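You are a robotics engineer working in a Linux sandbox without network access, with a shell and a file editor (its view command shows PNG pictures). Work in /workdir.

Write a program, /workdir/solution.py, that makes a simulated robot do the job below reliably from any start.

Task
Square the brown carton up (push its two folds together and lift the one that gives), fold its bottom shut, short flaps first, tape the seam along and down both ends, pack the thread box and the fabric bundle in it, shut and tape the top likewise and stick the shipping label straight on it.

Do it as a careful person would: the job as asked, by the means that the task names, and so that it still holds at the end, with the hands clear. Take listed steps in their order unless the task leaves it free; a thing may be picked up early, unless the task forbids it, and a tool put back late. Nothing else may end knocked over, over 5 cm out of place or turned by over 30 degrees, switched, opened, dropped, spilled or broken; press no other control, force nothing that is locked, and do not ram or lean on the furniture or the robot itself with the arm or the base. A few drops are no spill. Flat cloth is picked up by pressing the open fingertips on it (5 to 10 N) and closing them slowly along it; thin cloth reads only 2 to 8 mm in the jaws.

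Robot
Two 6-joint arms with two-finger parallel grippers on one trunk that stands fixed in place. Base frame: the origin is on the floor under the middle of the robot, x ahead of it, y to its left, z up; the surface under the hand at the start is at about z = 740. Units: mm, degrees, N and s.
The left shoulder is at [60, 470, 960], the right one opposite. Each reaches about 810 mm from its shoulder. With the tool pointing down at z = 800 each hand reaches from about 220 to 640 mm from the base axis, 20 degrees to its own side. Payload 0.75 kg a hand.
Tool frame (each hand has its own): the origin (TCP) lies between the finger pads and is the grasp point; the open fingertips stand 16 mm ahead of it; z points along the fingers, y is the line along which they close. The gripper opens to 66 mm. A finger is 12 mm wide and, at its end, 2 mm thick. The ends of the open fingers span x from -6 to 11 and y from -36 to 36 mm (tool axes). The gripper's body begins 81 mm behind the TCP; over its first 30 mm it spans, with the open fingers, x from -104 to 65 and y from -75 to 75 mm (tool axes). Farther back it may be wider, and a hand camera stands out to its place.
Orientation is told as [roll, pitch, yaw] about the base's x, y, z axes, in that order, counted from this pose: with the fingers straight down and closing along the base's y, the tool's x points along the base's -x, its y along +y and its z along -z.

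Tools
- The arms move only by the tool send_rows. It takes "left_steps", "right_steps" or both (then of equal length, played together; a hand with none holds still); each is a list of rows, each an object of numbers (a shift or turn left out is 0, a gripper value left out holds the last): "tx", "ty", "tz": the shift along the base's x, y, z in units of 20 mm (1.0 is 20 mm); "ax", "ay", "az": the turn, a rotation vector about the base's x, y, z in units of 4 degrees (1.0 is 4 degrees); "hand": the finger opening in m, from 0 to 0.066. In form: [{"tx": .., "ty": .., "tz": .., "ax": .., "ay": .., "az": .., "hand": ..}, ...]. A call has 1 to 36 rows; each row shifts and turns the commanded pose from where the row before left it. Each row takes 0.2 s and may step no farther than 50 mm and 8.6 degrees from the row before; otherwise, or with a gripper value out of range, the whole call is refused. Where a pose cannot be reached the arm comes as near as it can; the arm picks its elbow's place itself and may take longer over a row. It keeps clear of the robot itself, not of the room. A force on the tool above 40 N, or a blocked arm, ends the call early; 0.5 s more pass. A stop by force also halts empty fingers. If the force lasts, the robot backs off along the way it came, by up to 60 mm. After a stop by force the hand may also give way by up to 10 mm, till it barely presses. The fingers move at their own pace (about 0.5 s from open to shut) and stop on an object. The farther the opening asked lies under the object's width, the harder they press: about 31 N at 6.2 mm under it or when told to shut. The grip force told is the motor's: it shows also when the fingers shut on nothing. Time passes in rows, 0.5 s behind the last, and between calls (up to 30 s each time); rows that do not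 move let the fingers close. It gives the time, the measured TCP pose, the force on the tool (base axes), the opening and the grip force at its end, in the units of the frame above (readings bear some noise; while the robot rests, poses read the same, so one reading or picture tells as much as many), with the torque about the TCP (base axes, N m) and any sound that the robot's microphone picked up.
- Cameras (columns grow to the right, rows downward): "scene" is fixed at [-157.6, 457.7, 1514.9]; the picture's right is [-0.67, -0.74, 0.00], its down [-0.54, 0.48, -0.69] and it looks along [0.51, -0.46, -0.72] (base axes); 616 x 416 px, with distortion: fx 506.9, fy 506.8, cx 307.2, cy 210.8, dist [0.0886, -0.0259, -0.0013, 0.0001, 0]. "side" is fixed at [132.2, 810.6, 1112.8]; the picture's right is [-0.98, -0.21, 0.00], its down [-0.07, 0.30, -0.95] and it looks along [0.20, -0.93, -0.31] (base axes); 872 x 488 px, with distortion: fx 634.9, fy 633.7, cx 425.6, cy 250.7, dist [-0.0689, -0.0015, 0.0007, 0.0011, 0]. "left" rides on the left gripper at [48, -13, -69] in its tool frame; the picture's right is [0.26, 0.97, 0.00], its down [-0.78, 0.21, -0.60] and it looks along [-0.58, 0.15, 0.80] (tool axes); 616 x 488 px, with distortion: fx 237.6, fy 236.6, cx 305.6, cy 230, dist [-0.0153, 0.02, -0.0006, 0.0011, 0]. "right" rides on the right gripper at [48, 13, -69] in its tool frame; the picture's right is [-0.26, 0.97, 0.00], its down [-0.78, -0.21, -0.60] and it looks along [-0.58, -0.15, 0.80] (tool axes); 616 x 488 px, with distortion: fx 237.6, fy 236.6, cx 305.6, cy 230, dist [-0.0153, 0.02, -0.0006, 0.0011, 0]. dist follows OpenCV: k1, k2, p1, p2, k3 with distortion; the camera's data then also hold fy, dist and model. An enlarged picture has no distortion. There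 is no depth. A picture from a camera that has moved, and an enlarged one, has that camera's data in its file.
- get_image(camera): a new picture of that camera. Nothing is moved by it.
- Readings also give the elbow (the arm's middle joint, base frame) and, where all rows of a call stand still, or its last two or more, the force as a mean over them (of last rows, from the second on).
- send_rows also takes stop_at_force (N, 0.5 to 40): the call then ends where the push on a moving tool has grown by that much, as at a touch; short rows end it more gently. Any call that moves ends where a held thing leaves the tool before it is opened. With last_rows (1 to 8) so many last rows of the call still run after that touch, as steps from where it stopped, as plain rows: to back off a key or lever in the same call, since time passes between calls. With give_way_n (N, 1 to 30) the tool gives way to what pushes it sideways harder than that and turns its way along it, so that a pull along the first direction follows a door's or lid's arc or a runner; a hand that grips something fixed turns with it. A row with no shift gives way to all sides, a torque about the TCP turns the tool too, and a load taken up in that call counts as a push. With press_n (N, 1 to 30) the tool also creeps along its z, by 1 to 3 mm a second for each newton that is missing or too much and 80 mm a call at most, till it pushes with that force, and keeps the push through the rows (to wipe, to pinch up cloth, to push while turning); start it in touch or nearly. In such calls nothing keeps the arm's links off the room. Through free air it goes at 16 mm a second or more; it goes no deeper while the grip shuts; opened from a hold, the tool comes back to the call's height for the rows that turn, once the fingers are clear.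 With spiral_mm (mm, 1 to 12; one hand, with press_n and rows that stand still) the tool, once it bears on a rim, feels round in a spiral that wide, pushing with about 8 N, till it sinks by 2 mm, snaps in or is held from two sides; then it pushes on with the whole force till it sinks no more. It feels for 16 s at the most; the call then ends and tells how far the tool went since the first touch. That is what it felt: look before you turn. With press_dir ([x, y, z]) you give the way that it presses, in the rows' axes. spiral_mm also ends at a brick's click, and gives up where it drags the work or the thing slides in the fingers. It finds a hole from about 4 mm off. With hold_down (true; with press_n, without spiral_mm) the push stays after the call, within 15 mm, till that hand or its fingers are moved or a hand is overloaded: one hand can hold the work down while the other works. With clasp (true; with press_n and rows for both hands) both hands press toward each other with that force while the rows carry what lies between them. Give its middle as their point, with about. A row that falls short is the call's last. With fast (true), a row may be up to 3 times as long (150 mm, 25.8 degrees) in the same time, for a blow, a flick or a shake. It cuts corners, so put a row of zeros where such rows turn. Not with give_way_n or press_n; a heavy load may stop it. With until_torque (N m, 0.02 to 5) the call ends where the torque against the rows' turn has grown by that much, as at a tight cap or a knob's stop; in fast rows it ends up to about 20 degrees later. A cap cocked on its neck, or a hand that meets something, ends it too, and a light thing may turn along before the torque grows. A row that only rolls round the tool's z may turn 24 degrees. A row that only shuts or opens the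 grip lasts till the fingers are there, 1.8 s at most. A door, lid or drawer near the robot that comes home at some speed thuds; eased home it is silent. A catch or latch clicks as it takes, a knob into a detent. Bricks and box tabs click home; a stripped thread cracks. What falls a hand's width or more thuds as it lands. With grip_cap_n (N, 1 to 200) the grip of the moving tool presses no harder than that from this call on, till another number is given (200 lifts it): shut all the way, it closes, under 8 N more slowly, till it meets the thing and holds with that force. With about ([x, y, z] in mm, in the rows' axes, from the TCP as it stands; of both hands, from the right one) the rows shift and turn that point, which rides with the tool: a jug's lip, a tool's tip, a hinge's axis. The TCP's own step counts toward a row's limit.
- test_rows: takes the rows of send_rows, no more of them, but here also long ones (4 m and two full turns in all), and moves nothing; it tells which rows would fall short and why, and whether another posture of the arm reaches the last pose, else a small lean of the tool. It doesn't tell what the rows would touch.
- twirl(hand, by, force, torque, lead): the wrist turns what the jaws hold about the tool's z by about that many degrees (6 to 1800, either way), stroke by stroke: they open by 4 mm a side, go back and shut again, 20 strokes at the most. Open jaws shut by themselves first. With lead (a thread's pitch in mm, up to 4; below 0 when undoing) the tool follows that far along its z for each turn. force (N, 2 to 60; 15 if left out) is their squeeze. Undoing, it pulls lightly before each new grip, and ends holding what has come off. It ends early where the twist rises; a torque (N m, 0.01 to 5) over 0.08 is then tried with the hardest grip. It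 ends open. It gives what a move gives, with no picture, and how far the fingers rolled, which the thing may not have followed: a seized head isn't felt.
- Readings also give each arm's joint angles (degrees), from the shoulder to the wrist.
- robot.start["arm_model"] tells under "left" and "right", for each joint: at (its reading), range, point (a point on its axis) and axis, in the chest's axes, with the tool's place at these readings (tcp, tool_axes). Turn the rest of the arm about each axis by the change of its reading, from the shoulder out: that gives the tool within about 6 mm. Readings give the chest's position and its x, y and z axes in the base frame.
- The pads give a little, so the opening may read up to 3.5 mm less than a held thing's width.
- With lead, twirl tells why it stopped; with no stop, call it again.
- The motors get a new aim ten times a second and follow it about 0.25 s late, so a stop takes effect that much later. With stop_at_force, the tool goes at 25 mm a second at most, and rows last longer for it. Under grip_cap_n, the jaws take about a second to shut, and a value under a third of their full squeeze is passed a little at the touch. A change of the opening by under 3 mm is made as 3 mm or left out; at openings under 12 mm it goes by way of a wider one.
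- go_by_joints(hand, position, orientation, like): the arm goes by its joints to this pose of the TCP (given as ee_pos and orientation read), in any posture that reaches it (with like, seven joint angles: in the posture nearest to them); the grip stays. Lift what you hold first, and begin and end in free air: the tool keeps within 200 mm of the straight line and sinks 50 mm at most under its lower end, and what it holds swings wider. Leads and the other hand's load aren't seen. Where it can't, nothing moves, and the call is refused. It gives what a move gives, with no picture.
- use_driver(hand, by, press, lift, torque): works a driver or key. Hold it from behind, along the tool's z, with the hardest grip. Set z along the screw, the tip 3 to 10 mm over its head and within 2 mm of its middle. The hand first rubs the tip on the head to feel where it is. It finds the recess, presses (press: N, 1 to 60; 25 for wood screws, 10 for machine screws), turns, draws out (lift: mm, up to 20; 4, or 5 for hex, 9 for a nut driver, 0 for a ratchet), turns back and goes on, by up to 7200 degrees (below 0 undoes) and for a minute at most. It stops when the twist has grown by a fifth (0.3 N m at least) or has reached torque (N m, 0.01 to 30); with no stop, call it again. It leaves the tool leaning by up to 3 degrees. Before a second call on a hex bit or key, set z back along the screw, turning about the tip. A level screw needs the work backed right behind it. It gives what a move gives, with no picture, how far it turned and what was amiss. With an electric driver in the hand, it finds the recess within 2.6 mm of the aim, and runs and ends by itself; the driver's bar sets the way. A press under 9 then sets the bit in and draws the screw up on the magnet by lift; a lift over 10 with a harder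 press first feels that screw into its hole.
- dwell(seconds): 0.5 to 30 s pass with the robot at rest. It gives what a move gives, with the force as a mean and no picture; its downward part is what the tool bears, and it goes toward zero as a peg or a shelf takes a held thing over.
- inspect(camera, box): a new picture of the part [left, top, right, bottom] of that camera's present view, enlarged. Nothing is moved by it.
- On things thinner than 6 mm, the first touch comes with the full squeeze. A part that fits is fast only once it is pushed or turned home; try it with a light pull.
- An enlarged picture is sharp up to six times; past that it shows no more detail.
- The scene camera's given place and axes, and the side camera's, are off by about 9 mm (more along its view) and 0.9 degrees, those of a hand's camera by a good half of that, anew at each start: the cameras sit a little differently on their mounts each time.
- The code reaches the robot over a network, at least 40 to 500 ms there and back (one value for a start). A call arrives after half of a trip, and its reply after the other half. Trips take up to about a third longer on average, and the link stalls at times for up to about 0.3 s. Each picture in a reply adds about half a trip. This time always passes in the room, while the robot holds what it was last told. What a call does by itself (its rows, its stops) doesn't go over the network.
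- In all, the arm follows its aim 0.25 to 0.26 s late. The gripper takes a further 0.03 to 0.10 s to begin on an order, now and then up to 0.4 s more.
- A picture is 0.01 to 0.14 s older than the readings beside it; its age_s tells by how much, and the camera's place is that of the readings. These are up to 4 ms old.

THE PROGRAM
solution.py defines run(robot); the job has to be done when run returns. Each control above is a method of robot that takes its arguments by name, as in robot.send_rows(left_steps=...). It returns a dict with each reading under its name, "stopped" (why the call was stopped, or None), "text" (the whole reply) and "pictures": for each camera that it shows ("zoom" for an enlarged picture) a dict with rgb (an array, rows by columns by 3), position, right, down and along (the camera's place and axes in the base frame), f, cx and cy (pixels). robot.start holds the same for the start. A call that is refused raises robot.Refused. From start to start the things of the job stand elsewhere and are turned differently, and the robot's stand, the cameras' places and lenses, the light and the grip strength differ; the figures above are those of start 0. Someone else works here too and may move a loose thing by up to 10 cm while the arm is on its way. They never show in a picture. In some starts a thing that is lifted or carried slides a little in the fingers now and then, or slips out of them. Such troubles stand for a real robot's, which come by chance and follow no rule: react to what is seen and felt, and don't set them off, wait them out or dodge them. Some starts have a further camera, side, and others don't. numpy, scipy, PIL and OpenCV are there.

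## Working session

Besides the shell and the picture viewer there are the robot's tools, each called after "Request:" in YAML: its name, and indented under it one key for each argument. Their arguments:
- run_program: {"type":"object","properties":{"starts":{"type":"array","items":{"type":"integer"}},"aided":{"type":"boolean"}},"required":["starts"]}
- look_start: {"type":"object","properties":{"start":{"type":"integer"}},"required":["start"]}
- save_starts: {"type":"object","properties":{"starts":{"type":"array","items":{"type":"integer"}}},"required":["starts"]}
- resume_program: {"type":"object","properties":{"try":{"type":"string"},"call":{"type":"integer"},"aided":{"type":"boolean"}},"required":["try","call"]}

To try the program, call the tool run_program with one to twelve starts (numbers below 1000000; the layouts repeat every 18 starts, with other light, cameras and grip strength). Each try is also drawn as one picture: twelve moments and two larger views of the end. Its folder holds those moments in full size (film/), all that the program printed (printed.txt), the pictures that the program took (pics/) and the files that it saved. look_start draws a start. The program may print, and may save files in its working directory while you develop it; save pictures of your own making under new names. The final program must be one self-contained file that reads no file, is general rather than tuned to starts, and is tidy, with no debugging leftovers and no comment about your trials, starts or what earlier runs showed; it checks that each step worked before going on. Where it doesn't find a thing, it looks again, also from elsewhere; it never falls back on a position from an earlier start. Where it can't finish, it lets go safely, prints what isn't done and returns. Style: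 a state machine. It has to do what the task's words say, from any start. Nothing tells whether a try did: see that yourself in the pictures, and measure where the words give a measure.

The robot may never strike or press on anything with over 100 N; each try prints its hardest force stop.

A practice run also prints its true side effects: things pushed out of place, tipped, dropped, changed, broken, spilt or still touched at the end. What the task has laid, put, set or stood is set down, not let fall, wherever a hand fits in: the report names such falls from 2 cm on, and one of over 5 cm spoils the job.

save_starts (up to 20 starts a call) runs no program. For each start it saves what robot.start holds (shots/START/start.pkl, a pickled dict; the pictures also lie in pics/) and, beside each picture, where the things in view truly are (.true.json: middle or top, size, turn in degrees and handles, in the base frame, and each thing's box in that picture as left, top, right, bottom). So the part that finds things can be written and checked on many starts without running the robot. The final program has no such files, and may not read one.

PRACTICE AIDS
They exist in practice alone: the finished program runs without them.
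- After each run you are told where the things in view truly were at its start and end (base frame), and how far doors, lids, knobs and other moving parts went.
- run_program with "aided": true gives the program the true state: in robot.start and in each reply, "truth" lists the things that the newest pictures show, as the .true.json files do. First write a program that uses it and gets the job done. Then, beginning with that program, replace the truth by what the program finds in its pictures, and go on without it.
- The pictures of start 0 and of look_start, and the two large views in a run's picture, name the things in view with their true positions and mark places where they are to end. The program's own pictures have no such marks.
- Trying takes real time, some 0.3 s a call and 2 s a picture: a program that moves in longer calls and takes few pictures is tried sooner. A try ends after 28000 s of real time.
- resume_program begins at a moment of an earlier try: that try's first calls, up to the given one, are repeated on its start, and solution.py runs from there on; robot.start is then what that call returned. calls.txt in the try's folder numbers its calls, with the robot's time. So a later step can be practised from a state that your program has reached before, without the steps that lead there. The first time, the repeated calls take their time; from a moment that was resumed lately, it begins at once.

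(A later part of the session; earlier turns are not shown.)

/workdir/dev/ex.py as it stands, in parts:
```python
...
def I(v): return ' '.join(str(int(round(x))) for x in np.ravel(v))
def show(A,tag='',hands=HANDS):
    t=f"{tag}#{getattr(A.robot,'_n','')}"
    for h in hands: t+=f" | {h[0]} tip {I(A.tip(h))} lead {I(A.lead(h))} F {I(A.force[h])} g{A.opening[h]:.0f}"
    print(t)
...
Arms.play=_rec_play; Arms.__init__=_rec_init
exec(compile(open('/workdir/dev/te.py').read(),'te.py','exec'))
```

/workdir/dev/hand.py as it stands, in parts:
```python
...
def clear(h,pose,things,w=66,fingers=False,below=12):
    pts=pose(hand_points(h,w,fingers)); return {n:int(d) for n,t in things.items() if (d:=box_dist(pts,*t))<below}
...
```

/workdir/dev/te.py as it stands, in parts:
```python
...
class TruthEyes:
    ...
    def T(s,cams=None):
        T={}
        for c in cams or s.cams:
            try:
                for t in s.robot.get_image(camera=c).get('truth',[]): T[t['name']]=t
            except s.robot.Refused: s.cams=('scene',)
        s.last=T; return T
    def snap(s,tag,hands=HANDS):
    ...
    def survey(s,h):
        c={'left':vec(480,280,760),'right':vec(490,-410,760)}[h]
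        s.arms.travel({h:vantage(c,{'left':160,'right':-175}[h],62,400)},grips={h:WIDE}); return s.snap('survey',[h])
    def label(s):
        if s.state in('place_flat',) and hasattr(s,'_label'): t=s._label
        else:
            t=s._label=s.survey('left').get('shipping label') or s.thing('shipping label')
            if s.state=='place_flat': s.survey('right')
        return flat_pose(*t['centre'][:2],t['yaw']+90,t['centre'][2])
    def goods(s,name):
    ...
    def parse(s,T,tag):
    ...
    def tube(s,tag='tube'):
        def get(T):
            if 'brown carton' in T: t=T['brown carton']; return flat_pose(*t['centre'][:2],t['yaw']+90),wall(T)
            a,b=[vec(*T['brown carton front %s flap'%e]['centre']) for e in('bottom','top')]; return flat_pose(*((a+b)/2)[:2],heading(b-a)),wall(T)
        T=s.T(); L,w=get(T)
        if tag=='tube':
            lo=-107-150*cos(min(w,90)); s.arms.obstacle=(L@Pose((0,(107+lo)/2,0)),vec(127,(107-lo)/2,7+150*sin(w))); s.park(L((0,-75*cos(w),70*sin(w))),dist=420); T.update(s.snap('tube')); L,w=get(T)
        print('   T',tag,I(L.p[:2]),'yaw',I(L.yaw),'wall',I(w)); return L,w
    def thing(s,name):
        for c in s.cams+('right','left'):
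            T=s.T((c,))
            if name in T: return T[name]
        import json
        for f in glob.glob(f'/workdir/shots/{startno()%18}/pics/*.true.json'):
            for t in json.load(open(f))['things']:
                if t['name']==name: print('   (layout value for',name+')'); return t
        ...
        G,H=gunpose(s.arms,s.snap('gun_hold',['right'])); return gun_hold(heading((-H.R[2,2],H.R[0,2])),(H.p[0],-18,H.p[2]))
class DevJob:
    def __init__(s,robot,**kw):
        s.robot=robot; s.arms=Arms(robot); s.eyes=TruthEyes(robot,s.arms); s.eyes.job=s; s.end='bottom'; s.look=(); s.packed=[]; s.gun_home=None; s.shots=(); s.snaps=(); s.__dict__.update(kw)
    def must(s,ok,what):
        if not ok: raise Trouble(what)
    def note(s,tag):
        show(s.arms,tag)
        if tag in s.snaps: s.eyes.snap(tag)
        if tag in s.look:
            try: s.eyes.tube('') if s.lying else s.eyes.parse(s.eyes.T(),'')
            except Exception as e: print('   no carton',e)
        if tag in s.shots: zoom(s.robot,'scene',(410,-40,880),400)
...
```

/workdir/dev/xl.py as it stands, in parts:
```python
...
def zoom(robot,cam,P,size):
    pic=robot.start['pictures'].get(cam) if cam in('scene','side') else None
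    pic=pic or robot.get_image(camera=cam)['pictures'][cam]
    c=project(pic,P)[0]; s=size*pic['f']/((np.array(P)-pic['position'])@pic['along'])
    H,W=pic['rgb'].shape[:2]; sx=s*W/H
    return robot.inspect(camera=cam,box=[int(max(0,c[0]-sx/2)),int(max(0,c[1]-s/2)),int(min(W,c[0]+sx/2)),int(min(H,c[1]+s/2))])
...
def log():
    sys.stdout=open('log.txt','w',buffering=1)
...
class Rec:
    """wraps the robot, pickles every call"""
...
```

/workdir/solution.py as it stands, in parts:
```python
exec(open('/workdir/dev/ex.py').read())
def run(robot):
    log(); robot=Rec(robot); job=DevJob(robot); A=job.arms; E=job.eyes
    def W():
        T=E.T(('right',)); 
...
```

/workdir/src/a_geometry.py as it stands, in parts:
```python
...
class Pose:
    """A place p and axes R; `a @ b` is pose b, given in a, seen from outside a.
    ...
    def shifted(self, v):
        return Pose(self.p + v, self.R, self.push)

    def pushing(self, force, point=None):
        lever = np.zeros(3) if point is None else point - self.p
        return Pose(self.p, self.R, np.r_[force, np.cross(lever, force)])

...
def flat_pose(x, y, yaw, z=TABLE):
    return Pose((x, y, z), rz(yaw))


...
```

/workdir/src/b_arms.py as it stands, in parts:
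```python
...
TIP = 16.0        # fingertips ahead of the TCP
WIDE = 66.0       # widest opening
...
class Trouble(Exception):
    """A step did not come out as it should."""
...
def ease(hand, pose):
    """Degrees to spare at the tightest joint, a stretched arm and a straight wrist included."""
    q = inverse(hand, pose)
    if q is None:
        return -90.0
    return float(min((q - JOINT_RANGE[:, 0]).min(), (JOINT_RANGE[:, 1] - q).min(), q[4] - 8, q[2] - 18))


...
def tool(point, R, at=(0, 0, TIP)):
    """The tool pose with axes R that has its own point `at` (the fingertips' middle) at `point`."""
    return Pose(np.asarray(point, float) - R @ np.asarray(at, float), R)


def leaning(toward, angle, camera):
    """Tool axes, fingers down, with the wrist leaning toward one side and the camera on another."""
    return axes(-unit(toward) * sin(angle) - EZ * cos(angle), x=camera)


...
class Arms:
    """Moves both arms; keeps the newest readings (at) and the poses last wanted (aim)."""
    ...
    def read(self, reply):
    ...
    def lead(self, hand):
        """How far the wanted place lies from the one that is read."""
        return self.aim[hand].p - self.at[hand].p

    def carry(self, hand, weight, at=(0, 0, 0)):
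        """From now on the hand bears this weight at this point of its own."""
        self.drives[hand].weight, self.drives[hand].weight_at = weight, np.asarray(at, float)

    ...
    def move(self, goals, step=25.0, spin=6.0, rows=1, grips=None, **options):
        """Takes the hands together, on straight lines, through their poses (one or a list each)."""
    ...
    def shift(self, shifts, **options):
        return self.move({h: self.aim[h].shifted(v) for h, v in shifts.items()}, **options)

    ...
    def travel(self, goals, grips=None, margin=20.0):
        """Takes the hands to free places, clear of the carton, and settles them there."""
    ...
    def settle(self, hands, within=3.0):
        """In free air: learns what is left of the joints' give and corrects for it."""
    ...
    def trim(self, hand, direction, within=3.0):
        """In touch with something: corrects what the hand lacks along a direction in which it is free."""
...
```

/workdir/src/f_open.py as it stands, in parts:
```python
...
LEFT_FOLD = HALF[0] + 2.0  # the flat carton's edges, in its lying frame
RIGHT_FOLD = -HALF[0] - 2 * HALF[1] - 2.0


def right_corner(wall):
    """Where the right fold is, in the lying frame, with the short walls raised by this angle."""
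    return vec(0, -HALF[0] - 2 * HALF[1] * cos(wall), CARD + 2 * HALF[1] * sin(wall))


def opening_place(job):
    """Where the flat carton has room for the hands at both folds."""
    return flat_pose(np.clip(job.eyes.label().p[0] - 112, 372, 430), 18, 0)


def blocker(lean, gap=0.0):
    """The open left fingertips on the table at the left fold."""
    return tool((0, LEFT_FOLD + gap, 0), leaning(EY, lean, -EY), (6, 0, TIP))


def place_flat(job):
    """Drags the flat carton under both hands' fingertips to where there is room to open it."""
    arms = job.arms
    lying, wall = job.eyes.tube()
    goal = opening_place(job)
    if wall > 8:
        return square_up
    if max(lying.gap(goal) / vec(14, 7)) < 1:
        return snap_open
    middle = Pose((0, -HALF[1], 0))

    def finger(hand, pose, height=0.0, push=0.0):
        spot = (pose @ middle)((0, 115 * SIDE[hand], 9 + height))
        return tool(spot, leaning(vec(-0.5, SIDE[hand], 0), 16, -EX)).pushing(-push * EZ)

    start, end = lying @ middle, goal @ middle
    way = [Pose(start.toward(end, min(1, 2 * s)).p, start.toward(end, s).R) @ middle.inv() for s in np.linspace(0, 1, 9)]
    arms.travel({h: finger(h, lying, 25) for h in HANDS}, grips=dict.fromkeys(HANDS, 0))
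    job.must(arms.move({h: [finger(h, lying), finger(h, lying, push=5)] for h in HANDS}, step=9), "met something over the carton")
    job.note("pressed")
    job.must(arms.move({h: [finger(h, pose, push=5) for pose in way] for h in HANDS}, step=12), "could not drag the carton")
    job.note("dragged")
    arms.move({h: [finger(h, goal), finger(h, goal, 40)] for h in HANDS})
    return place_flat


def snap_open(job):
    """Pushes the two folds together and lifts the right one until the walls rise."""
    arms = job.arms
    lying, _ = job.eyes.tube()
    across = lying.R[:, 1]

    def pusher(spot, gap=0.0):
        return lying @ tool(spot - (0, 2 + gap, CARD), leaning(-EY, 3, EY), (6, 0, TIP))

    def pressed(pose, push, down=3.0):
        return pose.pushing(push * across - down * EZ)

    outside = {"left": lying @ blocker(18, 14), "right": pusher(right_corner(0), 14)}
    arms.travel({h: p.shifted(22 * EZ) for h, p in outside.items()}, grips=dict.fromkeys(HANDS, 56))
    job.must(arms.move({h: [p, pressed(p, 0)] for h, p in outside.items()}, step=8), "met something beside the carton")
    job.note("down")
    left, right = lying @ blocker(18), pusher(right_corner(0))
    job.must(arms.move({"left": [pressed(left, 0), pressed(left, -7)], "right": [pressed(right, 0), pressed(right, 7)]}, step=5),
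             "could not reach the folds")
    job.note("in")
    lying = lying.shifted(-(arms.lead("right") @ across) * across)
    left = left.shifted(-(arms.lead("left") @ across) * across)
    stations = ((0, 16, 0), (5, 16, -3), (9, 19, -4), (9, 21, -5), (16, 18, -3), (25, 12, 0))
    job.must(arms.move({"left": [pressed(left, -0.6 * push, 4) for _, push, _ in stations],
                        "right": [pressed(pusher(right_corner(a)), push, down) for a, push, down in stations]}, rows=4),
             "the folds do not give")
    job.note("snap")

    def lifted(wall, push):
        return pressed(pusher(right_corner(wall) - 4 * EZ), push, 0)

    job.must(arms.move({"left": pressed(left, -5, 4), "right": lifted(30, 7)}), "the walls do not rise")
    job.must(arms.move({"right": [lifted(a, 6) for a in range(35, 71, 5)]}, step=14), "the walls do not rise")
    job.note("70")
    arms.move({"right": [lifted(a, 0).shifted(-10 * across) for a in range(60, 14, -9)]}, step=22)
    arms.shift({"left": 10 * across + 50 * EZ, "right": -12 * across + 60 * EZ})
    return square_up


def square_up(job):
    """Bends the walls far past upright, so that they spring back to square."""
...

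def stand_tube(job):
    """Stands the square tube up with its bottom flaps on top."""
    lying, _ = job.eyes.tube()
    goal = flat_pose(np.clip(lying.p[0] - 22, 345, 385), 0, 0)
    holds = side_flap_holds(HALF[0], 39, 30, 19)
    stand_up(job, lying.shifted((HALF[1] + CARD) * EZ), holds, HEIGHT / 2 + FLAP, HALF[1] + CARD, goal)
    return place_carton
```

```bash
cd /workdir && python3 - <<'EOF'
import re
s=open('src/b_arms.py').read()
s+='''
    def feel(self, ways, reach):
        """Steps each hand along its way till it stays behind, and aims it there. Returns whether all did."""
        ways = dict(ways)
        for _ in range(int(reach / 5)):
            if not self.shift({h: 5 * way for h, way in ways.items()}):
                return False
            for h in [h for h, way in ways.items() if self.lead(h) @ way > 5.5]:
                self.aim[h] = self.aim[h].shifted(-(self.lead(h) @ ways[h]) * ways[h])
                del ways[h]
            if not ways:
                return True
        return False
'''
open('src/b_arms.py','w').write(s)
s=open('src/f_open.py').read()
a=s.index('def snap_open'); b=s.index('def stand_tube')
new='''def snap_open(job):
    """Pushes the two folds together and lifts the right one, which gives, until the walls rise."""
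    arms, lying = job.arms, job.lying
    across = lying.R[:, 1]
    lean, hover, hardest = SNAPS[job.retries % len(SNAPS)]
    beside = {"left": (lying @ blocker(lean, 8)).shifted(12 * sin(lean) * EZ),
              "right": lying @ tool((0, RIGHT_FOLD - 13, 12 * sin(18)), leaning(-EY, 18, -EY), (-6, 0, TIP))}
    arms.travel({h: p.shifted(22 * EZ) for h, p in beside.items()}, grips=dict.fromkeys(HANDS, 56))
    arms.shift(dict.fromkeys(HANDS, -19 * EZ), step=8)
    job.must(arms.feel(dict.fromkeys(HANDS, -EZ), 30), "did not feel the table")
    job.note("down")
    left, right = arms.aim["left"], arms.aim["right"].shifted(hover * EZ)
    arms.move({"left": left.pushing(-6 * EZ), "right": [right.shifted(6 * EZ + 2 * across), right.shifted(4 * across)]}
              if 0 else {"left": left.pushing(-6 * EZ), "right": right.shifted(6 * EZ + 2 * across)}, step=8)
    arms.move({"right": right.shifted(4 * across)}, step=4)
    arms.trim("right", EZ, 1)
    arms.shift({"right": 10 * across}, step=5)
    job.must(arms.feel({"right": across}, 40), "did not feel the folds")
    job.note("in")
    right = arms.aim["right"]

    def squeeze(stations, **options):
        """Takes the right fold to these angles of the walls with these pushes."""
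        return arms.move({"left": [left.pushing(-0.6 * push * across - 6 * EZ) for _, push in stations],
                          "right": [right.shifted(lying.R @ (right_corner(wall) - right_corner(0))).pushing(push * across)
                                    for wall, push in stations]}, **options)

    job.must(squeeze(((0, 5), (4.2, 9), (4.2, 13), (4.2, hardest), (4.5, hardest)), rows=3), "the folds do not give")
    job.note("snap")
    job.must(squeeze(((9, hardest - 2), (16, 13), (25, 9), (35, 7)), step=9), "the folds do not give")
    job.note("35")
    highest = 70 if arms.lead("right") @ across < 8 else 35
    job.must(squeeze([(wall, 6) for wall in range(35, highest + 1, 5)], step=14), "the walls do not rise")
    job.note("70")
    squeeze([(wall, -4) for wall in range(highest - 10, 9, -10)], step=22)
    arms.shift({"left": 10 * across + 50 * EZ, "right": -15 * across + 60 * EZ})
    return look_at_tube


def square_up(job):
    """Bends the walls far past upright, so that they spring back to square."""
    arms, lying, first = job.arms, job.lying, job.wall
    across = lying.R[:, 1]

    def slid(wall):
        """The carton goes to the right as it narrows, which makes room for the left hand."""
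        room = np.clip(lying.p[1] + 80, 0, 2 * HALF[1] * (cos(first) - cos(min(wall, 75))))
        return lying @ Pose((0, -room * (first < 70), 0))

    def corner(wall, push=0.0, down=0.0):
        """The open right hand astride the upper right corner, one fingertip on the top."""
        reach = WIDE / cos(20) if wall < 70 else WIDE * (cos(20) + sin(20) * cos(wall) / sin(wall))
        spot = right_corner(wall) + (0, reach - CARD * sin(wall), CARD)
        return (slid(wall) @ tool(spot, leaning(-EY, 20, -EX), (2, WIDE / 2, TIP))).pushing(lying.R @ (0, push, -down))

    def blocking(wall):
        """The left fingertips keep the carton from sliding; they climb the wall a little as it gets steep."""
        climbed = np.interp(wall, (45, 70), (0, 14)) * vec(0, -cos(wall), sin(wall))
        pose = slid(wall) @ blocker(np.clip(wall - 42, 18, 39)).shifted(climbed)
        return pose.pushing(lying.R @ (0, -np.clip(wall / 15, 1, 4), -1))

    beside = {"right": corner(first).shifted(lying.R @ (0, -20, 25))}
    if first < 70:
        beside["left"] = lying @ blocker(18, 14).shifted(22 * EZ)
    arms.travel(beside, grips={h: {"left": 56, "right": WIDE}[h] for h in beside})
    job.must(arms.move({h: p.shifted(-22 * EZ) for h, p in beside.items()}, step=8), "met something beside the carton")
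    job.note("under")
    if first < 70:
        walls = np.linspace(first, 81, 15)
        way = [corner(a, np.interp(a, (20, 60), (1, 4)), np.interp(a, (72, 81), (0, 14))).shifted(np.interp(a, (66, 80), (10, 0)) * EZ)
               for a in walls]
        job.must(arms.move({"left": [blocking(a) for a in walls], "right": way}, step=12, spin=4), "the walls do not rise")
        job.note("86")
        away = Pose(arms.aim["left"].p, arms.aim["left"].R).shifted(14 * across + 22 * EZ)
        job.must(arms.move({"left": away}, step=7), "the left hand is caught")
        job.must(arms.move({"left": slid(90) @ blocker(25, 80).shifted(160 * EZ)}), "the left hand is caught")
        job.note("left gone")
    else:
        job.must(arms.move({"right": [corner(first), corner(first, 0, 14)]}, step=8), "met something over the carton")
    job.must(arms.move({"right": [corner(a, 4, np.interp(a, (100, 135), (15, 9))) for a in range(85, 136, 5)]}, step=8),
             "the walls do not bend")
    job.robot.dwell(seconds=3)
    job.note("135")
    arms.move({"right": [corner(a, 0, 0).shifted(lying.R @ (0, -5, 8)) for a in range(130, 79, -10)]}, step=14)
    arms.shift({"right": lying.R @ (0, -40, 50)})
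    return look_at_tube


'''
new=new.replace('''    arms.move({"left": left.pushing(-6 * EZ), "right": [right.shifted(6 * EZ + 2 * across), right.shifted(4 * across)]}
              if 0 else {"left": left.pushing(-6 * EZ), "right": right.shifted(6 * EZ + 2 * across)}, step=8)
''','''    arms.move({"left": left.pushing(-6 * EZ), "right": right.shifted(6 * EZ + 2 * across)}, step=8)
''')
s=s[:a]+new+s[b:]
s=s.replace('''RIGHT_FOLD = -HALF[0] - 2 * HALF[1] - 2.0
''','''RIGHT_FOLD = -HALF[0] - 2 * HALF[1] - 2.0
# Ways to squeeze the folds: the left fingers' lean, the right ones' height over the table, the push.
SNAPS = ((19, 2.0, 18), (17, 0.5, 21), (14, 2.0, 21), (21, 3.0, 21))
''')
a=s.index('def place_flat'); b=s.index('    middle = Pose((0, -HALF[1], 0))')
s=s[:a]+'''def look_at_tube(job):
    """Sees how far the carton is squared up."""
    job.lying, job.wall = job.eyes.tube()
    if job.wall > 8:
        return stand_tube if job.wall > 85 else square_up
    job.opening_place = job.opening_place or opening_place(job)
    return snap_open if max(job.lying.gap(job.opening_place) / vec(14, 7)) < 1 else place_flat


def place_flat(job):
    """Drags the flat carton under both hands' fingertips to where there is room to open it."""
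    arms, lying, goal = job.arms, job.lying, job.opening_place
'''+s[b:]
s=s.replace('''    arms.move({h: [finger(h, goal), finger(h, goal, 40)] for h in HANDS})
    return place_flat''','''    arms.move({h: [finger(h, goal), finger(h, goal, 40)] for h in HANDS})
    return look_at_tube''')
s=s.replace('''    lying, _ = job.eyes.tube()
    goal = flat_pose(np.clip''','''    lying = job.lying
    goal = flat_pose(np.clip''')
open('src/f_open.py','w').write(s)

open('src/z_run.py','w').write('''# ---------------------------------------------------------------- the state machine

def let_go(job, hands=HANDS):
    """Opens the fingers, draws the hands back along them and lifts them clear."""
    arms = job.arms
    for hand in hands:
        arms.carry(hand, 0)
    arms.move({h: Pose(arms.at[h].p, arms.at[h].R) for h in hands}, rows=4,
              grips={h: max(arms.opening[h], min(arms.opening[h] + 30, WIDE)) for h in hands}, grip_cap_n=200)
    for _ in range(2):
        if arms.shift({h: -45 * arms.at[h].R[:, 2] + 30 * EZ for h in hands}, step=12):
            break
    arms.settle(hands)


# After a trouble in a state: the hands that let go, and the state that follows.
AFTER_TROUBLE = {
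    look_at_tube: (HANDS, look_at_tube), place_flat: (HANDS, look_at_tube), snap_open: (HANDS, look_at_tube),
    square_up: (HANDS, look_at_tube), stand_tube: (HANDS, look_at_tube), place_carton: (HANDS, place_carton),
    fold_short_flaps: (HANDS, fold_short_flaps), fold_long_flaps: (HANDS, fold_short_flaps),
    take_gun: (("right",), take_gun), turn_over: (HANDS, turn_over), stand_on_bottom: (HANDS, stand_on_bottom),
    pack: (HANDS, pack), take_label: (HANDS, take_label)}


class Job:
    """What the states share."""

    def __init__(self, robot, eyes):
        self.robot, self.arms = robot, Arms(robot)
        self.eyes = eyes(robot, self.arms)
        self.end, self.packed, self.retries = "bottom", [], 0
        self.lying = self.wall = self.opening_place = self.box = None
        self.gun_home = self.gun_hold = self.label_hold = None

    @staticmethod
    def must(worked, otherwise):
        if not worked:
            raise Trouble(otherwise)
''')
s=open('dev/te.py').read()
a=s.index('class DevJob')
s=s[:a]+'''class DevJob(Job):
    def __init__(s,robot,eyes=None,**kw):
        Job.__init__(s,robot,eyes or TruthEyes); s.eyes.job=s; s.look=(); s.shots=(); s.snaps=(); s.__dict__.update(kw)
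    def note(s,tag):
        show(s.arms,tag)
        if tag in s.snaps: s.eyes.snap(tag)
        if tag in s.look:
            try: s.eyes.tube('') if s.islying else s.eyes.parse(s.eyes.T(),'')
            except Exception as e: print('   no carton',e)
        if tag in s.shots: zoom(s.robot,'scene',(410,-40,880),400)
def go(robot,first,until,limit=4,**kw):
    log(); robot=Rec(robot); job=DevJob(robot,**kw); st=globals()[first]; seen={}; troubles=0
    while st and st.__name__!=until:
        n=job.eyes.state=st.__name__; k=n,job.end; job.retries=seen.get(k,0); seen[k]=job.retries+1; job.islying=n in('look_at_tube','place_flat','snap_open','square_up','stand_tube')
        if seen[k]>(12 if n=='look_at_tube' else limit) or troubles>6: print('GIVE UP'); break
        print('==',n,'#',robot._n,'t',I(job.arms.reply['t']))
        try:
            try: st=st(job)
            except Trouble as t:
                troubles+=1; show(job.arms,'TROUBLE '+str(t)); zoom(robot,'scene',(410,-40,880),450); job.eyes.snap('trouble')
                if st not in AFTER_TROUBLE: break
                hands,st=AFTER_TROUBLE[st]; let_go(job,hands)
        except Exception: import traceback; print(traceback.format_exc()[-600:]); break
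    print('END',st and st.__name__,'t',I(job.arms.reply['t']))
    return job
'''
s=s.replace("""        if s.state in('place_flat',) and hasattr(s,'_label'): t=s._label
        else:
            t=s._label=s.survey('left').get('shipping label') or s.thing('shipping label')
            if s.state=='place_flat': s.survey('right')
""","""        t=s.survey('left').get('shipping label') or s.thing('shipping label')
        if s.state=='look_at_tube': s.survey('right')
""")
open('dev/te.py','w').write(s)
open('solution.py','w').write('''exec(open('/workdir/dev/ex.py').read())
def run(robot):
    go(robot,'look_at_tube',None,snaps=('pregrasp','label over','label laid','drawn','laid','beside','before','carried','pressed'),look=('snap','86'))
''')
EOF
python3 -c "
exec(open('/workdir/dev/ex.py').read()); print('ok')"; cat dev/xl.py | sed -n 1,60p
```

```text
ok
"""exploration helpers (dev only)"""
import numpy as np, cv2, json
from scipy.spatial.transform import Rotation as Rot
np.set_printoptions(precision=1,suppress=True,linewidth=160)
R0=np.diag([-1.,1,-1])
def rpy2R(o): return Rot.from_euler('xyz',o,degrees=True).as_matrix()@R0
def R2rpy(R): return Rot.from_matrix(R@R0).as_euler('xyz',degrees=True)
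def rv(v): return Rot.from_rotvec(np.radians(np.array(v,float))).as_matrix()
def unit(v): v=np.array(v,float); return v/np.linalg.norm(v)
def frame(z,y=None,x=None):
    z=unit(z)
    if y is not None:
        y=np.array(y,float); y=unit(y-z*(y@z)); x=np.cross(y,z)
    else:
        x=np.array(x,float); x=unit(x-z*(x@z)); y=np.cross(z,x)
    return np.c_[x,y,z]
class X:
    def __init__(s,robot,cmd=None):
        s.r=robot; s.last=robot.start
        s.cmd={h:[np.array(s.last[h+'_ee_pos'],float),rpy2R(s.last[h+'_orientation'])] for h in('left','right')}
        if cmd: s.cmd=cmd
    def pose(s,h): return np.array(s.last[h+'_ee_pos'],float),rpy2R(s.last[h+'_orientation'])
    def show(s,tag=''):
        o=s.last
        for h in('left','right'):
            print(tag,h[0],'t',o.get('t'),'p',o[h+'_ee_pos'],'cmd',s.cmd[h][0],'o',o[h+'_orientation'],R2rpy(s.cmd[h][1]),'F',o[h+'_ft_force'],'g',o[h+'_grip_width'],o[h+'_grasp_force'],o['stopped'] or '')
    def rows(s,h,p,R,n,hand=None):
        p0,Ra=s.cmd[h]
        p=p0 if p is None else np.array(p,float); R=Ra if R is None else R
        d=(p-p0)/n/20; w=np.degrees(Rot.from_matrix(R@Ra.T).as_rotvec())/n/4
        row=dict(tx=d[0],ty=d[1],tz=d[2],ax=w[0],ay=w[1],az=w[2])
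        row={k:float(v) for k,v in row.items()}
        if hand is not None: row['hand']=hand/1000
        s.cmd[h]=[p,R]
        return [dict(row) for _ in range(n)]
    def need(s,h,p,R,step,turn):
        p0,Ra=s.cmd[h]
        a=0 if p is None else np.linalg.norm(np.array(p)-p0)/step
        b=0 if R is None else np.degrees(Rot.from_matrix(R@Ra.T).magnitude())/turn
        return max(1,int(np.ceil(max(a,b))))
    def move(s,left=None,right=None,step=30,turn=6,n=None,quiet=False,**kw):
        t={h:(tuple(v)+(None,None))[:3] for h,v in(('left',left),('right',right)) if v is not None}
        n=n or max(s.need(h,v[0],v[1],step,turn) for h,v in t.items())
        rows={h:s.rows(h,v[0],v[1],n,v[2]) for h,v in t.items()}
        for i in range(0,n,36):
            s.last=s.r.send_rows(**{h+'_steps':v[i:i+36] for h,v in rows.items()},**kw)
            if s.last['stopped']: break
        if not quiet: s.show()
        return s.last
    def truth(s,cam='scene',names=None):
        o=s.r.get_image(camera=cam)
        for t in o.get('truth',[]):
            if names is None or any(n in t['name'] for n in names):
                print('   T',t['name'].replace('brown carton','C'),{k:v for k,v in t.items() if k in('centre','top','yaw','tilt','now','pivot')})
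        return o
def project(pic,P):
    d=np.atleast_2d(np.array(P,float))-pic['position']
    u=d@pic['right']/(d@pic['along']); v=d@pic['down']/(d@pic['along'])
    if 'dist' in pic:
        k1,k2,p1,p2,k3=pic['dist']; r2=u*u+v*v; g=1+k1*r2+k2*r2*r2+k3*r2**3
```

```bash
cd /workdir && python3 -c "
exec(open('/workdir/dev/ex.py').read())
for X in (372,430):
  L=flat_pose(X,18,0)
  r=L@tool((0,RIGHT_FOLD,4),leaning(-EY,18,-EY),(-6,0,TIP))
  print([round(ease('right',r.shifted(right_corner(a)-right_corner(0)))) for a in (0,35,70)], [round(ease('left',(L@Pose((0,-98,0))@blocker(l)).shifted(h*EZ))) for l,h in ((18,0),(39,14),(39,36))],ease('left',L@Pose((0,-98,0))@blocker(25,80).shifted(160*EZ)))
"
```

```text
[21, 33, 43] [26, 21, 22] 40.803061802170085
[28, 39, 46] [19, 23, 26] 45.51724918728399
```

Request:
run_program:
  starts: [5,9,29,32,16]
  aided: true

```text
start 5: the program ran to its end; ended at 177 s after 126 calls; force stops 1, the hardest at 40 N; side effects: none; picture: runs/076_start5/film.png
truly, at the start (base frame, mm): brown carton middle [397.0, 39.0, 742.0], turned -74.0 degrees; thread box middle [403.0, 295.0, 762.0], turned -28.0 degrees; brown carton inside top [354.0, 27.0, 818.0], turned -74.0 degrees; fabric bundle middle [568.0, -511.0, 759.0], turned -1.0 degrees; shipping label middle [677.0, 245.0, 815.0], turned -60.0 degrees; brown carton back bottom flap middle [352.0, -129.0, 751.0], turned to 0.0 degrees (shut 90.0, open 0.0); brown carton right bottom flap middle [363.0, -157.0, 744.0], turned to -0.0 degrees (shut 90.0, open 0.0); brown carton back wall middle [437.0, -106.0, 751.0], turned to 178.0 degrees (shut 90.0, open 0.0); brown carton right wall middle [445.0, -135.0, 744.0], turned to 2.0 degrees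 (shut 90.0, open 0.0); brown carton front bottom flap middle [311.0, 15.0, 742.0], turned to 0.0 degrees (shut 90.0, open 0.0); brown carton left wall middle [389.0, 68.0, 748.0], turned to 2.0 degrees (shut 90.0, open 0.0); brown carton left bottom flap middle [307.0, 45.0, 748.0], turned to 0.0 degrees (shut 90.0, open 0.0); brown carton left top flap middle [470.0, 91.0, 748.0], turned to 0.0 degrees (shut 90.0, open 0.0); brown carton back top flap middle [523.0, -82.0, 751.0], turned to 0.0 degrees (shut 90.0, open 0.0); brown carton front top flap middle [482.0, 63.0, 742.0], turned to 0.0 degrees (shut 90.0, open 0.0); red tape gun middle [453.0, -343.0, 769.0], turned 15.0 degrees
truly, at the end (base frame, mm): brown carton middle [430.0, 24.0, 742.0], turned -86.0 degrees; thread box middle [403.0, 295.0, 762.0], turned -28.0 degrees; brown carton inside top [386.0, 21.0, 818.0], turned -86.0 degrees; fabric bundle middle [568.0, -511.0, 759.0], turned -1.0 degrees; shipping label middle [677.0, 245.0, 815.0], turned -60.0 degrees; brown carton left bottom flap middle [343.0, 48.0, 748.0], turned to 0.1 degrees (shut 90.0, open 0.0); brown carton back bottom flap middle [352.0, -131.0, 751.0], turned to 0.3 degrees (shut 90.0, open 0.0); brown carton right bottom flap middle [358.0, -161.0, 744.0], turned to -0.0 degrees (shut 90.0, open 0.0); brown carton front bottom flap middle [341.0, 18.0, 742.0], turned to 0.0 degrees (shut 90.0, open 0.0); brown carton left wall middle [428.0, 54.0, 748.0], turned to 2.0 degrees (shut 90.0, open 0.0); brown carton right wall middle [442.0, -156.0, 744.0], turned to 2.0 degrees (shut 90.0, open 0.0); brown carton back wall middle [440.0, -125.0, 751.0], turned to 178.0 degrees (shut 90.0, open 0.0); red tape gun middle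 [451.0, -376.0, 769.0], turned 7.0 degrees; brown carton left top flap middle [513.0, 60.0, 748.0], turned to 0.1 degrees (shut 90.0, open 0.0); brown carton right top flap middle [527.0, -150.0, 744.0], turned to -0.0 degrees (shut 90.0, open 0.0); brown carton back top flap middle [529.0, -119.0, 751.0], turned to 0.3 degrees (shut 90.0, open 0.0)
truly, parts that move: brown carton back bottom flap turns from 90 (shut) to 0 (open) degrees: 0 at the start, 0 to 0.3 on the way, 0.3 at the end; brown carton right bottom flap turns from 90 (shut) to 0 (open) degrees: -0 at the start, -0 to -0 on the way, -0 at the end; brown carton back wall turns from 90 (shut) to 0 (open) degrees: 178 at the start, 177.9 to 178 on the way, 178 at the end; brown carton right wall turns from 90 (shut) to 0 (open) degrees: 2 at the start, 2 to 2.1 on the way, 2 at the end; brown carton front bottom flap turns from 90 (shut) to 0 (open) degrees: 0 at the start, 0 to 0.1 on the way, 0 at the end; brown carton left wall turns from 90 (shut) to 0 (open) degrees: 2 at the start, 2 to 2.1 on the way, 2 at the end; brown carton left bottom flap turns from 90 (shut) to 0 (open) degrees: 0 at the start, 0 to 0.1 on the way, 0.1 at the end; brown carton left top flap turns from 90 (shut) to 0 (open) degrees: 0 at the start, 0 to 0.1 on the way, 0.1 at the end

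start 9: the program ran to its end; ended at 181 s after 119 calls; force stops 2, the hardest at 40 N; side effects: none; picture: runs/076_start9/film.png
truly, at the start (base frame, mm): brown carton middle [390.0, 3.0, 742.0], turned -111.0 degrees; thread box middle [341.0, 289.0, 762.0], turned -83.0 degrees; brown carton inside top [348.0, 19.0, 818.0], turned -111.0 degrees; fabric bundle middle [465.0, -490.0, 759.0], turned 2.0 degrees; shipping label middle [485.0, 275.0, 815.0], turned -90.0 degrees; brown carton back wall middle [337.0, -137.0, 751.0], turned to 178.0 degrees (shut 90.0, open 0.0); brown carton back bottom flap middle [254.0, -106.0, 751.0], turned to 0.0 degrees (shut 90.0, open 0.0); brown carton back top flap middle [420.0, -169.0, 751.0], turned to 0.0 degrees (shut 90.0, open 0.0); brown carton right bottom flap middle [247.0, -135.0, 744.0], turned to -0.0 degrees (shut 90.0, open 0.0); brown carton left bottom flap middle [321.0, 61.0, 748.0], turned to 0.0 degrees (shut 90.0, open 0.0); brown carton front bottom flap middle [307.0, 34.0, 742.0], turned to 0.0 degrees (shut 90.0, open 0.0); brown carton left wall middle [401.0, 31.0, 748.0], turned to 2.0 degrees (shut 90.0, open 0.0); brown carton front top flap middle [473.0, -29.0, 742.0], turned to 0.0 degrees (shut 90.0, open 0.0); brown carton left top flap middle [480.0, 1.0, 748.0], turned to 0.0 degrees (shut 90.0, open 0.0); red tape gun middle [374.0, -366.0, 769.0], turned 10.0 degrees; label feeder middle [511.0, 275.0, 777.0], turned -90.0 degrees
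truly, at the end (base frame, mm): brown carton middle [380.0, -66.0, 742.0], turned -91.0 degrees; thread box middle [341.0, 289.0, 762.0], turned -83.0 degrees; brown carton inside top [335.0, -66.0, 818.0], turned -91.0 degrees; fabric bundle middle [465.0, -490.0, 759.0], turned 2.0 degrees; shipping label middle [485.0, 275.0, 815.0], turned -90.0 degrees; brown carton back bottom flap middle [291.0, -82.0, 894.0], turned to 0.0 degrees (shut 90.0, open 0.0); brown carton back wall middle [379.0, -84.0, 894.0], turned to 96.6 degrees (shut 90.0, open 0.0); brown carton right bottom flap middle [293.0, -181.0, 818.0], turned to 0.1 degrees (shut 90.0, open 0.0); brown carton left bottom flap middle [296.0, 33.0, 818.0], turned to 0.0 degrees (shut 90.0, open 0.0); brown carton right wall middle [378.0, -182.0, 818.0], turned to 83.4 degrees (shut 90.0, open 0.0); brown carton left wall middle [381.0, 32.0, 818.0], turned to 83.4 degrees (shut 90.0, open 0.0); brown carton back top flap middle [468.0, -85.0, 894.0], turned to 0.0 degrees (shut 90.0, open 0.0); brown carton right top flap middle [463.0, -183.0, 818.0], turned to 0.1 degrees (shut 90.0, open 0.0); brown carton left top flap middle [466.0, 31.0, 818.0], turned to 0.0 degrees (shut 90.0, open 0.0); brown carton front bottom flap middle [291.0, -65.0, 742.0], turned to 0.7 degrees (shut 90.0, open 0.0); red tape gun middle [374.0, -366.0, 769.0], turned 10.0 degrees
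truly, parts that move: brown carton back wall turns from 90 (shut) to 0 (open) degrees: 178 at the start, 45 to 178 on the way, 96.6 at the end; brown carton back bottom flap turns from 90 (shut) to 0 (open) degrees: 0 at the start, 0 to 0 on the way, 0 at the end; brown carton back top flap turns from 90 (shut) to 0 (open) degrees: 0 at the start, 0 to 0 on the way, 0 at the end; brown carton right bottom flap turns from 90 (shut) to 0 (open) degrees: -0 at the start, -0 to 0.1 on the way, 0.1 at the end; brown carton left bottom flap turns from 90 (shut) to 0 (open) degrees: 0 at the start, 0 to 0 on the way, 0 at the end; brown carton front bottom flap turns from 90 (shut) to 0 (open) degrees: 0 at the start, 0 to 0.8 on the way, 0.7 at the end; brown carton left wall turns from 90 (shut) to 0 (open) degrees: 2 at the start, 2 to 135 on the way, 83.4 at the end; brown carton front top flap turns from 90 (shut) to 0 (open) degrees: 0 at the start, 0 to 0.1 on the way, 0.1 at the end

start 29: the program ran to its end; ended at 203 s after 162 calls; force stops 0; side effects: none; picture: runs/076_start29/film.png
truly, at the start (base frame, mm): thread box middle [363.0, 278.0, 762.0], turned -160.0 degrees; brown carton inside top [473.0, 73.0, 818.0], turned -173.0 degrees; fabric bundle middle [465.0, -490.0, 759.0], turned 2.0 degrees; shipping label middle [485.0, 275.0, 815.0], turned -90.0 degrees; brown carton back top flap middle [340.0, -77.0, 751.0], turned to 0.0 degrees (shut 90.0, open 0.0); brown carton right top flap middle [309.0, -77.0, 744.0], turned to -0.0 degrees (shut 90.0, open 0.0); brown carton back bottom flap middle [319.0, 99.0, 751.0], turned to 0.0 degrees (shut 90.0, open 0.0); brown carton back wall middle [329.0, 11.0, 751.0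], turned to 178.0 degrees (shut 90.0, open 0.0); label feeder middle [511.0, 275.0, 777.0], turned -90.0 degrees; brown carton front bottom flap middle [468.0, 117.0, 742.0], turned to 0.0 degrees (shut 90.0, open 0.0); brown carton right wall middle [299.0, 8.0, 744.0], turned to 2.0 degrees (shut 90.0, open 0.0); brown carton left bottom flap middle [498.0, 117.0, 748.0], turned to 0.0 degrees (shut 90.0, open 0.0); brown carton front top flap middle [489.0, -59.0, 742.0], turned to 0.0 degrees (shut 90.0, open 0.0); brown carton left top flap middle [518.0, -52.0, 748.0], turned to 0.0 degrees (shut 90.0, open 0.0); brown carton left wall middle [508.0, 32.0, 748.0], turned to 2.0 degrees (shut 90.0, open 0.0); red tape gun middle [374.0, -366.0, 769.0], turned 10.0 degrees
truly, at the end (base frame, mm): brown carton middle [373.0, 40.0, 742.0], turned -88.0 degrees; thread box middle [363.0, 278.0, 762.0], turned -160.0 degrees; brown carton inside top [328.0, 39.0, 818.0], turned -88.0 degrees; fabric bundle middle [465.0, -490.0, 759.0], turned 2.0 degrees; shipping label middle [485.0, 275.0, 815.0], turned -90.0 degrees; brown carton left bottom flap middle [287.0, 68.0, 748.0], turned to -0.0 degrees (shut 90.0, open 0.0); brown carton back bottom flap middle [289.0, -112.0, 751.0], turned to 0.5 degrees (shut 90.0, open 0.0); brown carton right bottom flap middle [294.0, -142.0, 744.0], turned to -0.1 degrees (shut 90.0, open 0.0); brown carton front bottom flap middle [284.0, 38.0, 742.0], turned to 0.2 degrees (shut 90.0, open 0.0); brown carton left wall middle [372.0, 71.0, 748.0], turned to 2.0 degrees (shut 90.0, open 0.0); brown carton back wall middle [378.0, -109.0, 751.0], turned to 178.0 degrees (shut 90.0, open 0.0); brown carton right wall middle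 [379.0, -140.0, 744.0], turned to 2.0 degrees (shut 90.0, open 0.0); red tape gun middle [374.0, -366.0, 769.0], turned 10.0 degrees; brown carton left top flap middle [457.0, 73.0, 748.0], turned to 0.0 degrees (shut 90.0, open 0.0); brown carton right top flap middle [464.0, -137.0, 744.0], turned to -0.1 degrees (shut 90.0, open 0.0); brown carton back top flap middle [466.0, -107.0, 751.0], turned to 0.5 degrees (shut 90.0, open 0.0)
truly, parts that move: brown carton back top flap turns from 90 (shut) to 0 (open) degrees: 0 at the start, 0 to 0.5 on the way, 0.5 at the end; brown carton right top flap turns from 90 (shut) to 0 (open) degrees: -0 at the start, -0.1 to 0.2 on the way, -0.1 at the end; brown carton back bottom flap turns from 90 (shut) to 0 (open) degrees: 0 at the start, 0 to 0.5 on the way, 0.5 at the end; brown carton back wall turns from 90 (shut) to 0 (open) degrees: 178 at the start, 178 to 178 on the way, 178 at the end; brown carton front bottom flap turns from 90 (shut) to 0 (open) degrees: 0 at the start, 0 to 0.3 on the way, 0.2 at the end; brown carton right wall turns from 90 (shut) to 0 (open) degrees: 2 at the start, 2 to 2 on the way, 2 at the end; brown carton left bottom flap turns from 90 (shut) to 0 (open) degrees: 0 at the start, 0 to 0 on the way, -0 at the end; brown carton front top flap turns from 90 (shut) to 0 (open) degrees: 0 at the start, 0 to 0.1 on the way, 0 at the end

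start 32: the program ran to its end; ended at 308 s after 220 calls; force stops 3, the hardest at 40 N; side effects: none; picture: runs/076_start32/film.png
truly, at the start (base frame, mm): brown carton middle [379.0, 52.0, 742.0], turned -75.0 degrees; thread box middle [523.0, 310.0, 762.0], turned -128.0 degrees; brown carton inside top [335.0, 40.0, 818.0], turned -75.0 degrees; fabric bundle middle [493.0, -507.0, 759.0], turned 6.0 degrees; shipping label middle [662.0, 246.0, 815.0], turned -72.0 degrees; brown carton back bottom flap middle [331.0, -116.0, 751.0], turned to 0.0 degrees (shut 90.0, open 0.0); brown carton back wall middle [417.0, -93.0, 751.0], turned to 178.0 degrees (shut 90.0, open 0.0); brown carton front bottom flap middle [293.0, 29.0, 742.0], turned to 0.0 degrees (shut 90.0, open 0.0); brown carton left bottom flap middle [289.0, 59.0, 748.0], turned to 0.0 degrees (shut 90.0, open 0.0); brown carton back top flap middle [503.0, -71.0, 751.0], turned to 0.0 degrees (shut 90.0, open 0.0); brown carton left wall middle [371.0, 81.0, 748.0], turned to 2.0 degrees (shut 90.0, open 0.0); brown carton front top flap middle [464.0, 74.0, 742.0], turned to 0.0 degrees (shut 90.0, open 0.0); brown carton left top flap middle [453.0, 102.0, 748.0], turned to 0.0 degrees (shut 90.0, open 0.0); red tape gun middle [470.0, -341.0, 769.0], turned 11.0 degrees
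truly, at the end (base frame, mm): brown carton middle [441.0, 185.0, 742.0], turned -93.0 degrees; thread box middle [547.0, 352.0, 762.0], turned -120.0 degrees; brown carton inside top [396.0, 187.0, 818.0], turned -93.0 degrees; fabric bundle middle [493.0, -507.0, 759.0], turned 6.0 degrees; shipping label middle [662.0, 246.0, 815.0], turned -72.0 degrees; brown carton back bottom flap middle [345.0, 64.0, 826.0], turned to 0.4 degrees (shut 90.0, open 0.0); brown carton back wall middle [434.0, 59.0, 826.0], turned to 147.5 degrees (shut 90.0, open 0.0); brown carton left bottom flap middle [358.0, 232.0, 786.0], turned to 0.1 degrees (shut 90.0, open 0.0); brown carton right bottom flap middle [347.0, 21.0, 782.0], turned to -0.0 degrees (shut 90.0, open 0.0); brown carton right wall middle [431.0, 16.0, 782.0], turned to 32.5 degrees (shut 90.0, open 0.0); brown carton left wall middle [443.0, 228.0, 786.0], turned to 32.5 degrees (shut 90.0, open 0.0); brown carton back top flap middle [523.0, 54.0, 826.0], turned to 0.4 degrees (shut 90.0, open 0.0); brown carton front bottom flap middle [352.0, 190.0, 742.0], turned to 0.5 degrees (shut 90.0, open 0.0); brown carton right top flap middle [516.0, 11.0, 782.0], turned to -0.0 degrees (shut 90.0, open 0.0); brown carton left top flap middle [528.0, 223.0, 785.0], turned to 0.3 degrees (shut 90.0, open 0.0); brown carton front top flap middle [529.0, 180.0, 742.0], turned to 1.0 degrees (shut 90.0, open 0.0)
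truly, parts that move: brown carton back bottom flap turns from 90 (shut) to 0 (open) degrees: 0 at the start, 0 to 0.4 on the way, 0.4 at the end; brown carton back wall turns from 90 (shut) to 0 (open) degrees: 178 at the start, 98.3 to 178 on the way, 147.5 at the end; brown carton front bottom flap turns from 90 (shut) to 0 (open) degrees: 0 at the start, 0 to 0.6 on the way, 0.5 at the end; brown carton left bottom flap turns from 90 (shut) to 0 (open) degrees: 0 at the start, 0 to 0.1 on the way, 0.1 at the end; brown carton back top flap turns from 90 (shut) to 0 (open) degrees: 0 at the start, 0 to 0.4 on the way, 0.4 at the end; brown carton left wall turns from 90 (shut) to 0 (open) degrees: 2 at the start, 2 to 81.7 on the way, 32.5 at the end; brown carton front top flap turns from 90 (shut) to 0 (open) degrees: 0 at the start, 0 to 4.8 on the way, 1 at the end; brown carton left top flap turns from 90 (shut) to 0 (open) degrees: 0 at the start, 0 to 0.3 on the way, 0.3 at the end

start 16: the program ran to its end; ended at 236 s after 180 calls; force stops 0; side effects: none; picture: runs/076_start16/film.png
truly, at the start (base frame, mm): brown carton middle [395.0, 10.0, 742.0], turned -90.0 degrees; thread box middle [334.0, 281.0, 762.0], turned -111.0 degrees; brown carton inside top [350.0, 10.0, 818.0], turned -90.0 degrees; fabric bundle middle [534.0, -509.0, 759.0], turned 7.0 degrees; shipping label middle [535.0, 275.0, 815.0], turned -90.0 degrees; brown carton back bottom flap middle [306.0, -140.0, 751.0], turned to 0.0 degrees (shut 90.0, open 0.0); brown carton back wall middle [395.0, -140.0, 751.0], turned to 178.0 degrees (shut 90.0, open 0.0); brown carton front bottom flap middle [306.0, 10.0, 742.0], turned to 0.0 degrees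 (shut 90.0, open 0.0); brown carton back top flap middle [484.0, -140.0, 751.0], turned to 0.0 degrees (shut 90.0, open 0.0); brown carton left bottom flap middle [310.0, 40.0, 748.0], turned to 0.0 degrees (shut 90.0, open 0.0); brown carton left wall middle [395.0, 40.0, 748.0], turned to 2.0 degrees (shut 90.0, open 0.0); brown carton front top flap middle [484.0, 10.0, 742.0], turned to 0.0 degrees (shut 90.0, open 0.0); brown carton left top flap middle [480.0, 40.0, 748.0], turned to 0.0 degrees (shut 90.0, open 0.0); red tape gun middle [424.0, -366.0, 769.0], turned 10.0 degrees
truly, at the end (base frame, mm): brown carton middle [422.0, 19.0, 742.0], turned -89.0 degrees; thread box middle [334.0, 281.0, 762.0], turned -111.0 degrees; brown carton inside top [377.0, 18.0, 818.0], turned -89.0 degrees; fabric bundle middle [534.0, -509.0, 759.0], turned 7.0 degrees; shipping label middle [535.0, 275.0, 815.0], turned -90.0 degrees; brown carton left bottom flap middle [336.0, 47.0, 748.0], turned to 0.0 degrees (shut 90.0, open 0.0); brown carton back bottom flap middle [337.0, -133.0, 751.0], turned to 0.4 degrees (shut 90.0, open 0.0); brown carton front bottom flap middle [333.0, 17.0, 742.0], turned to 0.2 degrees (shut 90.0, open 0.0); brown carton left wall middle [421.0, 49.0, 748.0], turned to 2.0 degrees (shut 90.0, open 0.0); brown carton back wall middle [425.0, -131.0, 751.0], turned to 178.0 degrees (shut 90.0, open 0.0); red tape gun middle [424.0, -366.0, 769.0], turned 10.0 degrees; brown carton left top flap middle [506.0, 51.0, 748.0], turned to 0.1 degrees (shut 90.0, open 0.0); brown carton back top flap middle [514.0, -129.0, 751.0], turned to 0.4 degrees (shut 90.0, open 0.0); brown carton front top flap middle [511.0, 21.0, 742.0], turned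 to 0.0 degrees (shut 90.0, open 0.0); label feeder middle [561.0, 275.0, 777.0], turned -90.0 degrees
truly, parts that move: brown carton back bottom flap turns from 90 (shut) to 0 (open) degrees: 0 at the start, 0 to 0.6 on the way, 0.4 at the end; brown carton back wall turns from 90 (shut) to 0 (open) degrees: 178 at the start, 178 to 178 on the way, 178 at the end; brown carton front bottom flap turns from 90 (shut) to 0 (open) degrees: 0 at the start, 0 to 0.3 on the way, 0.2 at the end; brown carton back top flap turns from 90 (shut) to 0 (open) degrees: 0 at the start, 0 to 0.6 on the way, 0.4 at the end; brown carton left bottom flap turns from 90 (shut) to 0 (open) degrees: 0 at the start, 0 to 0 on the way, 0 at the end; brown carton left wall turns from 90 (shut) to 0 (open) degrees: 2 at the start, 2 to 2 on the way, 2 at the end; brown carton front top flap turns from 90 (shut) to 0 (open) degrees: 0 at the start, 0 to 0 on the way, 0 at the end; brown carton left top flap turns from 90 (shut) to 0 (open) degrees: 0 at the start, 0 to 0.1 on the way, 0.1 at the end
```

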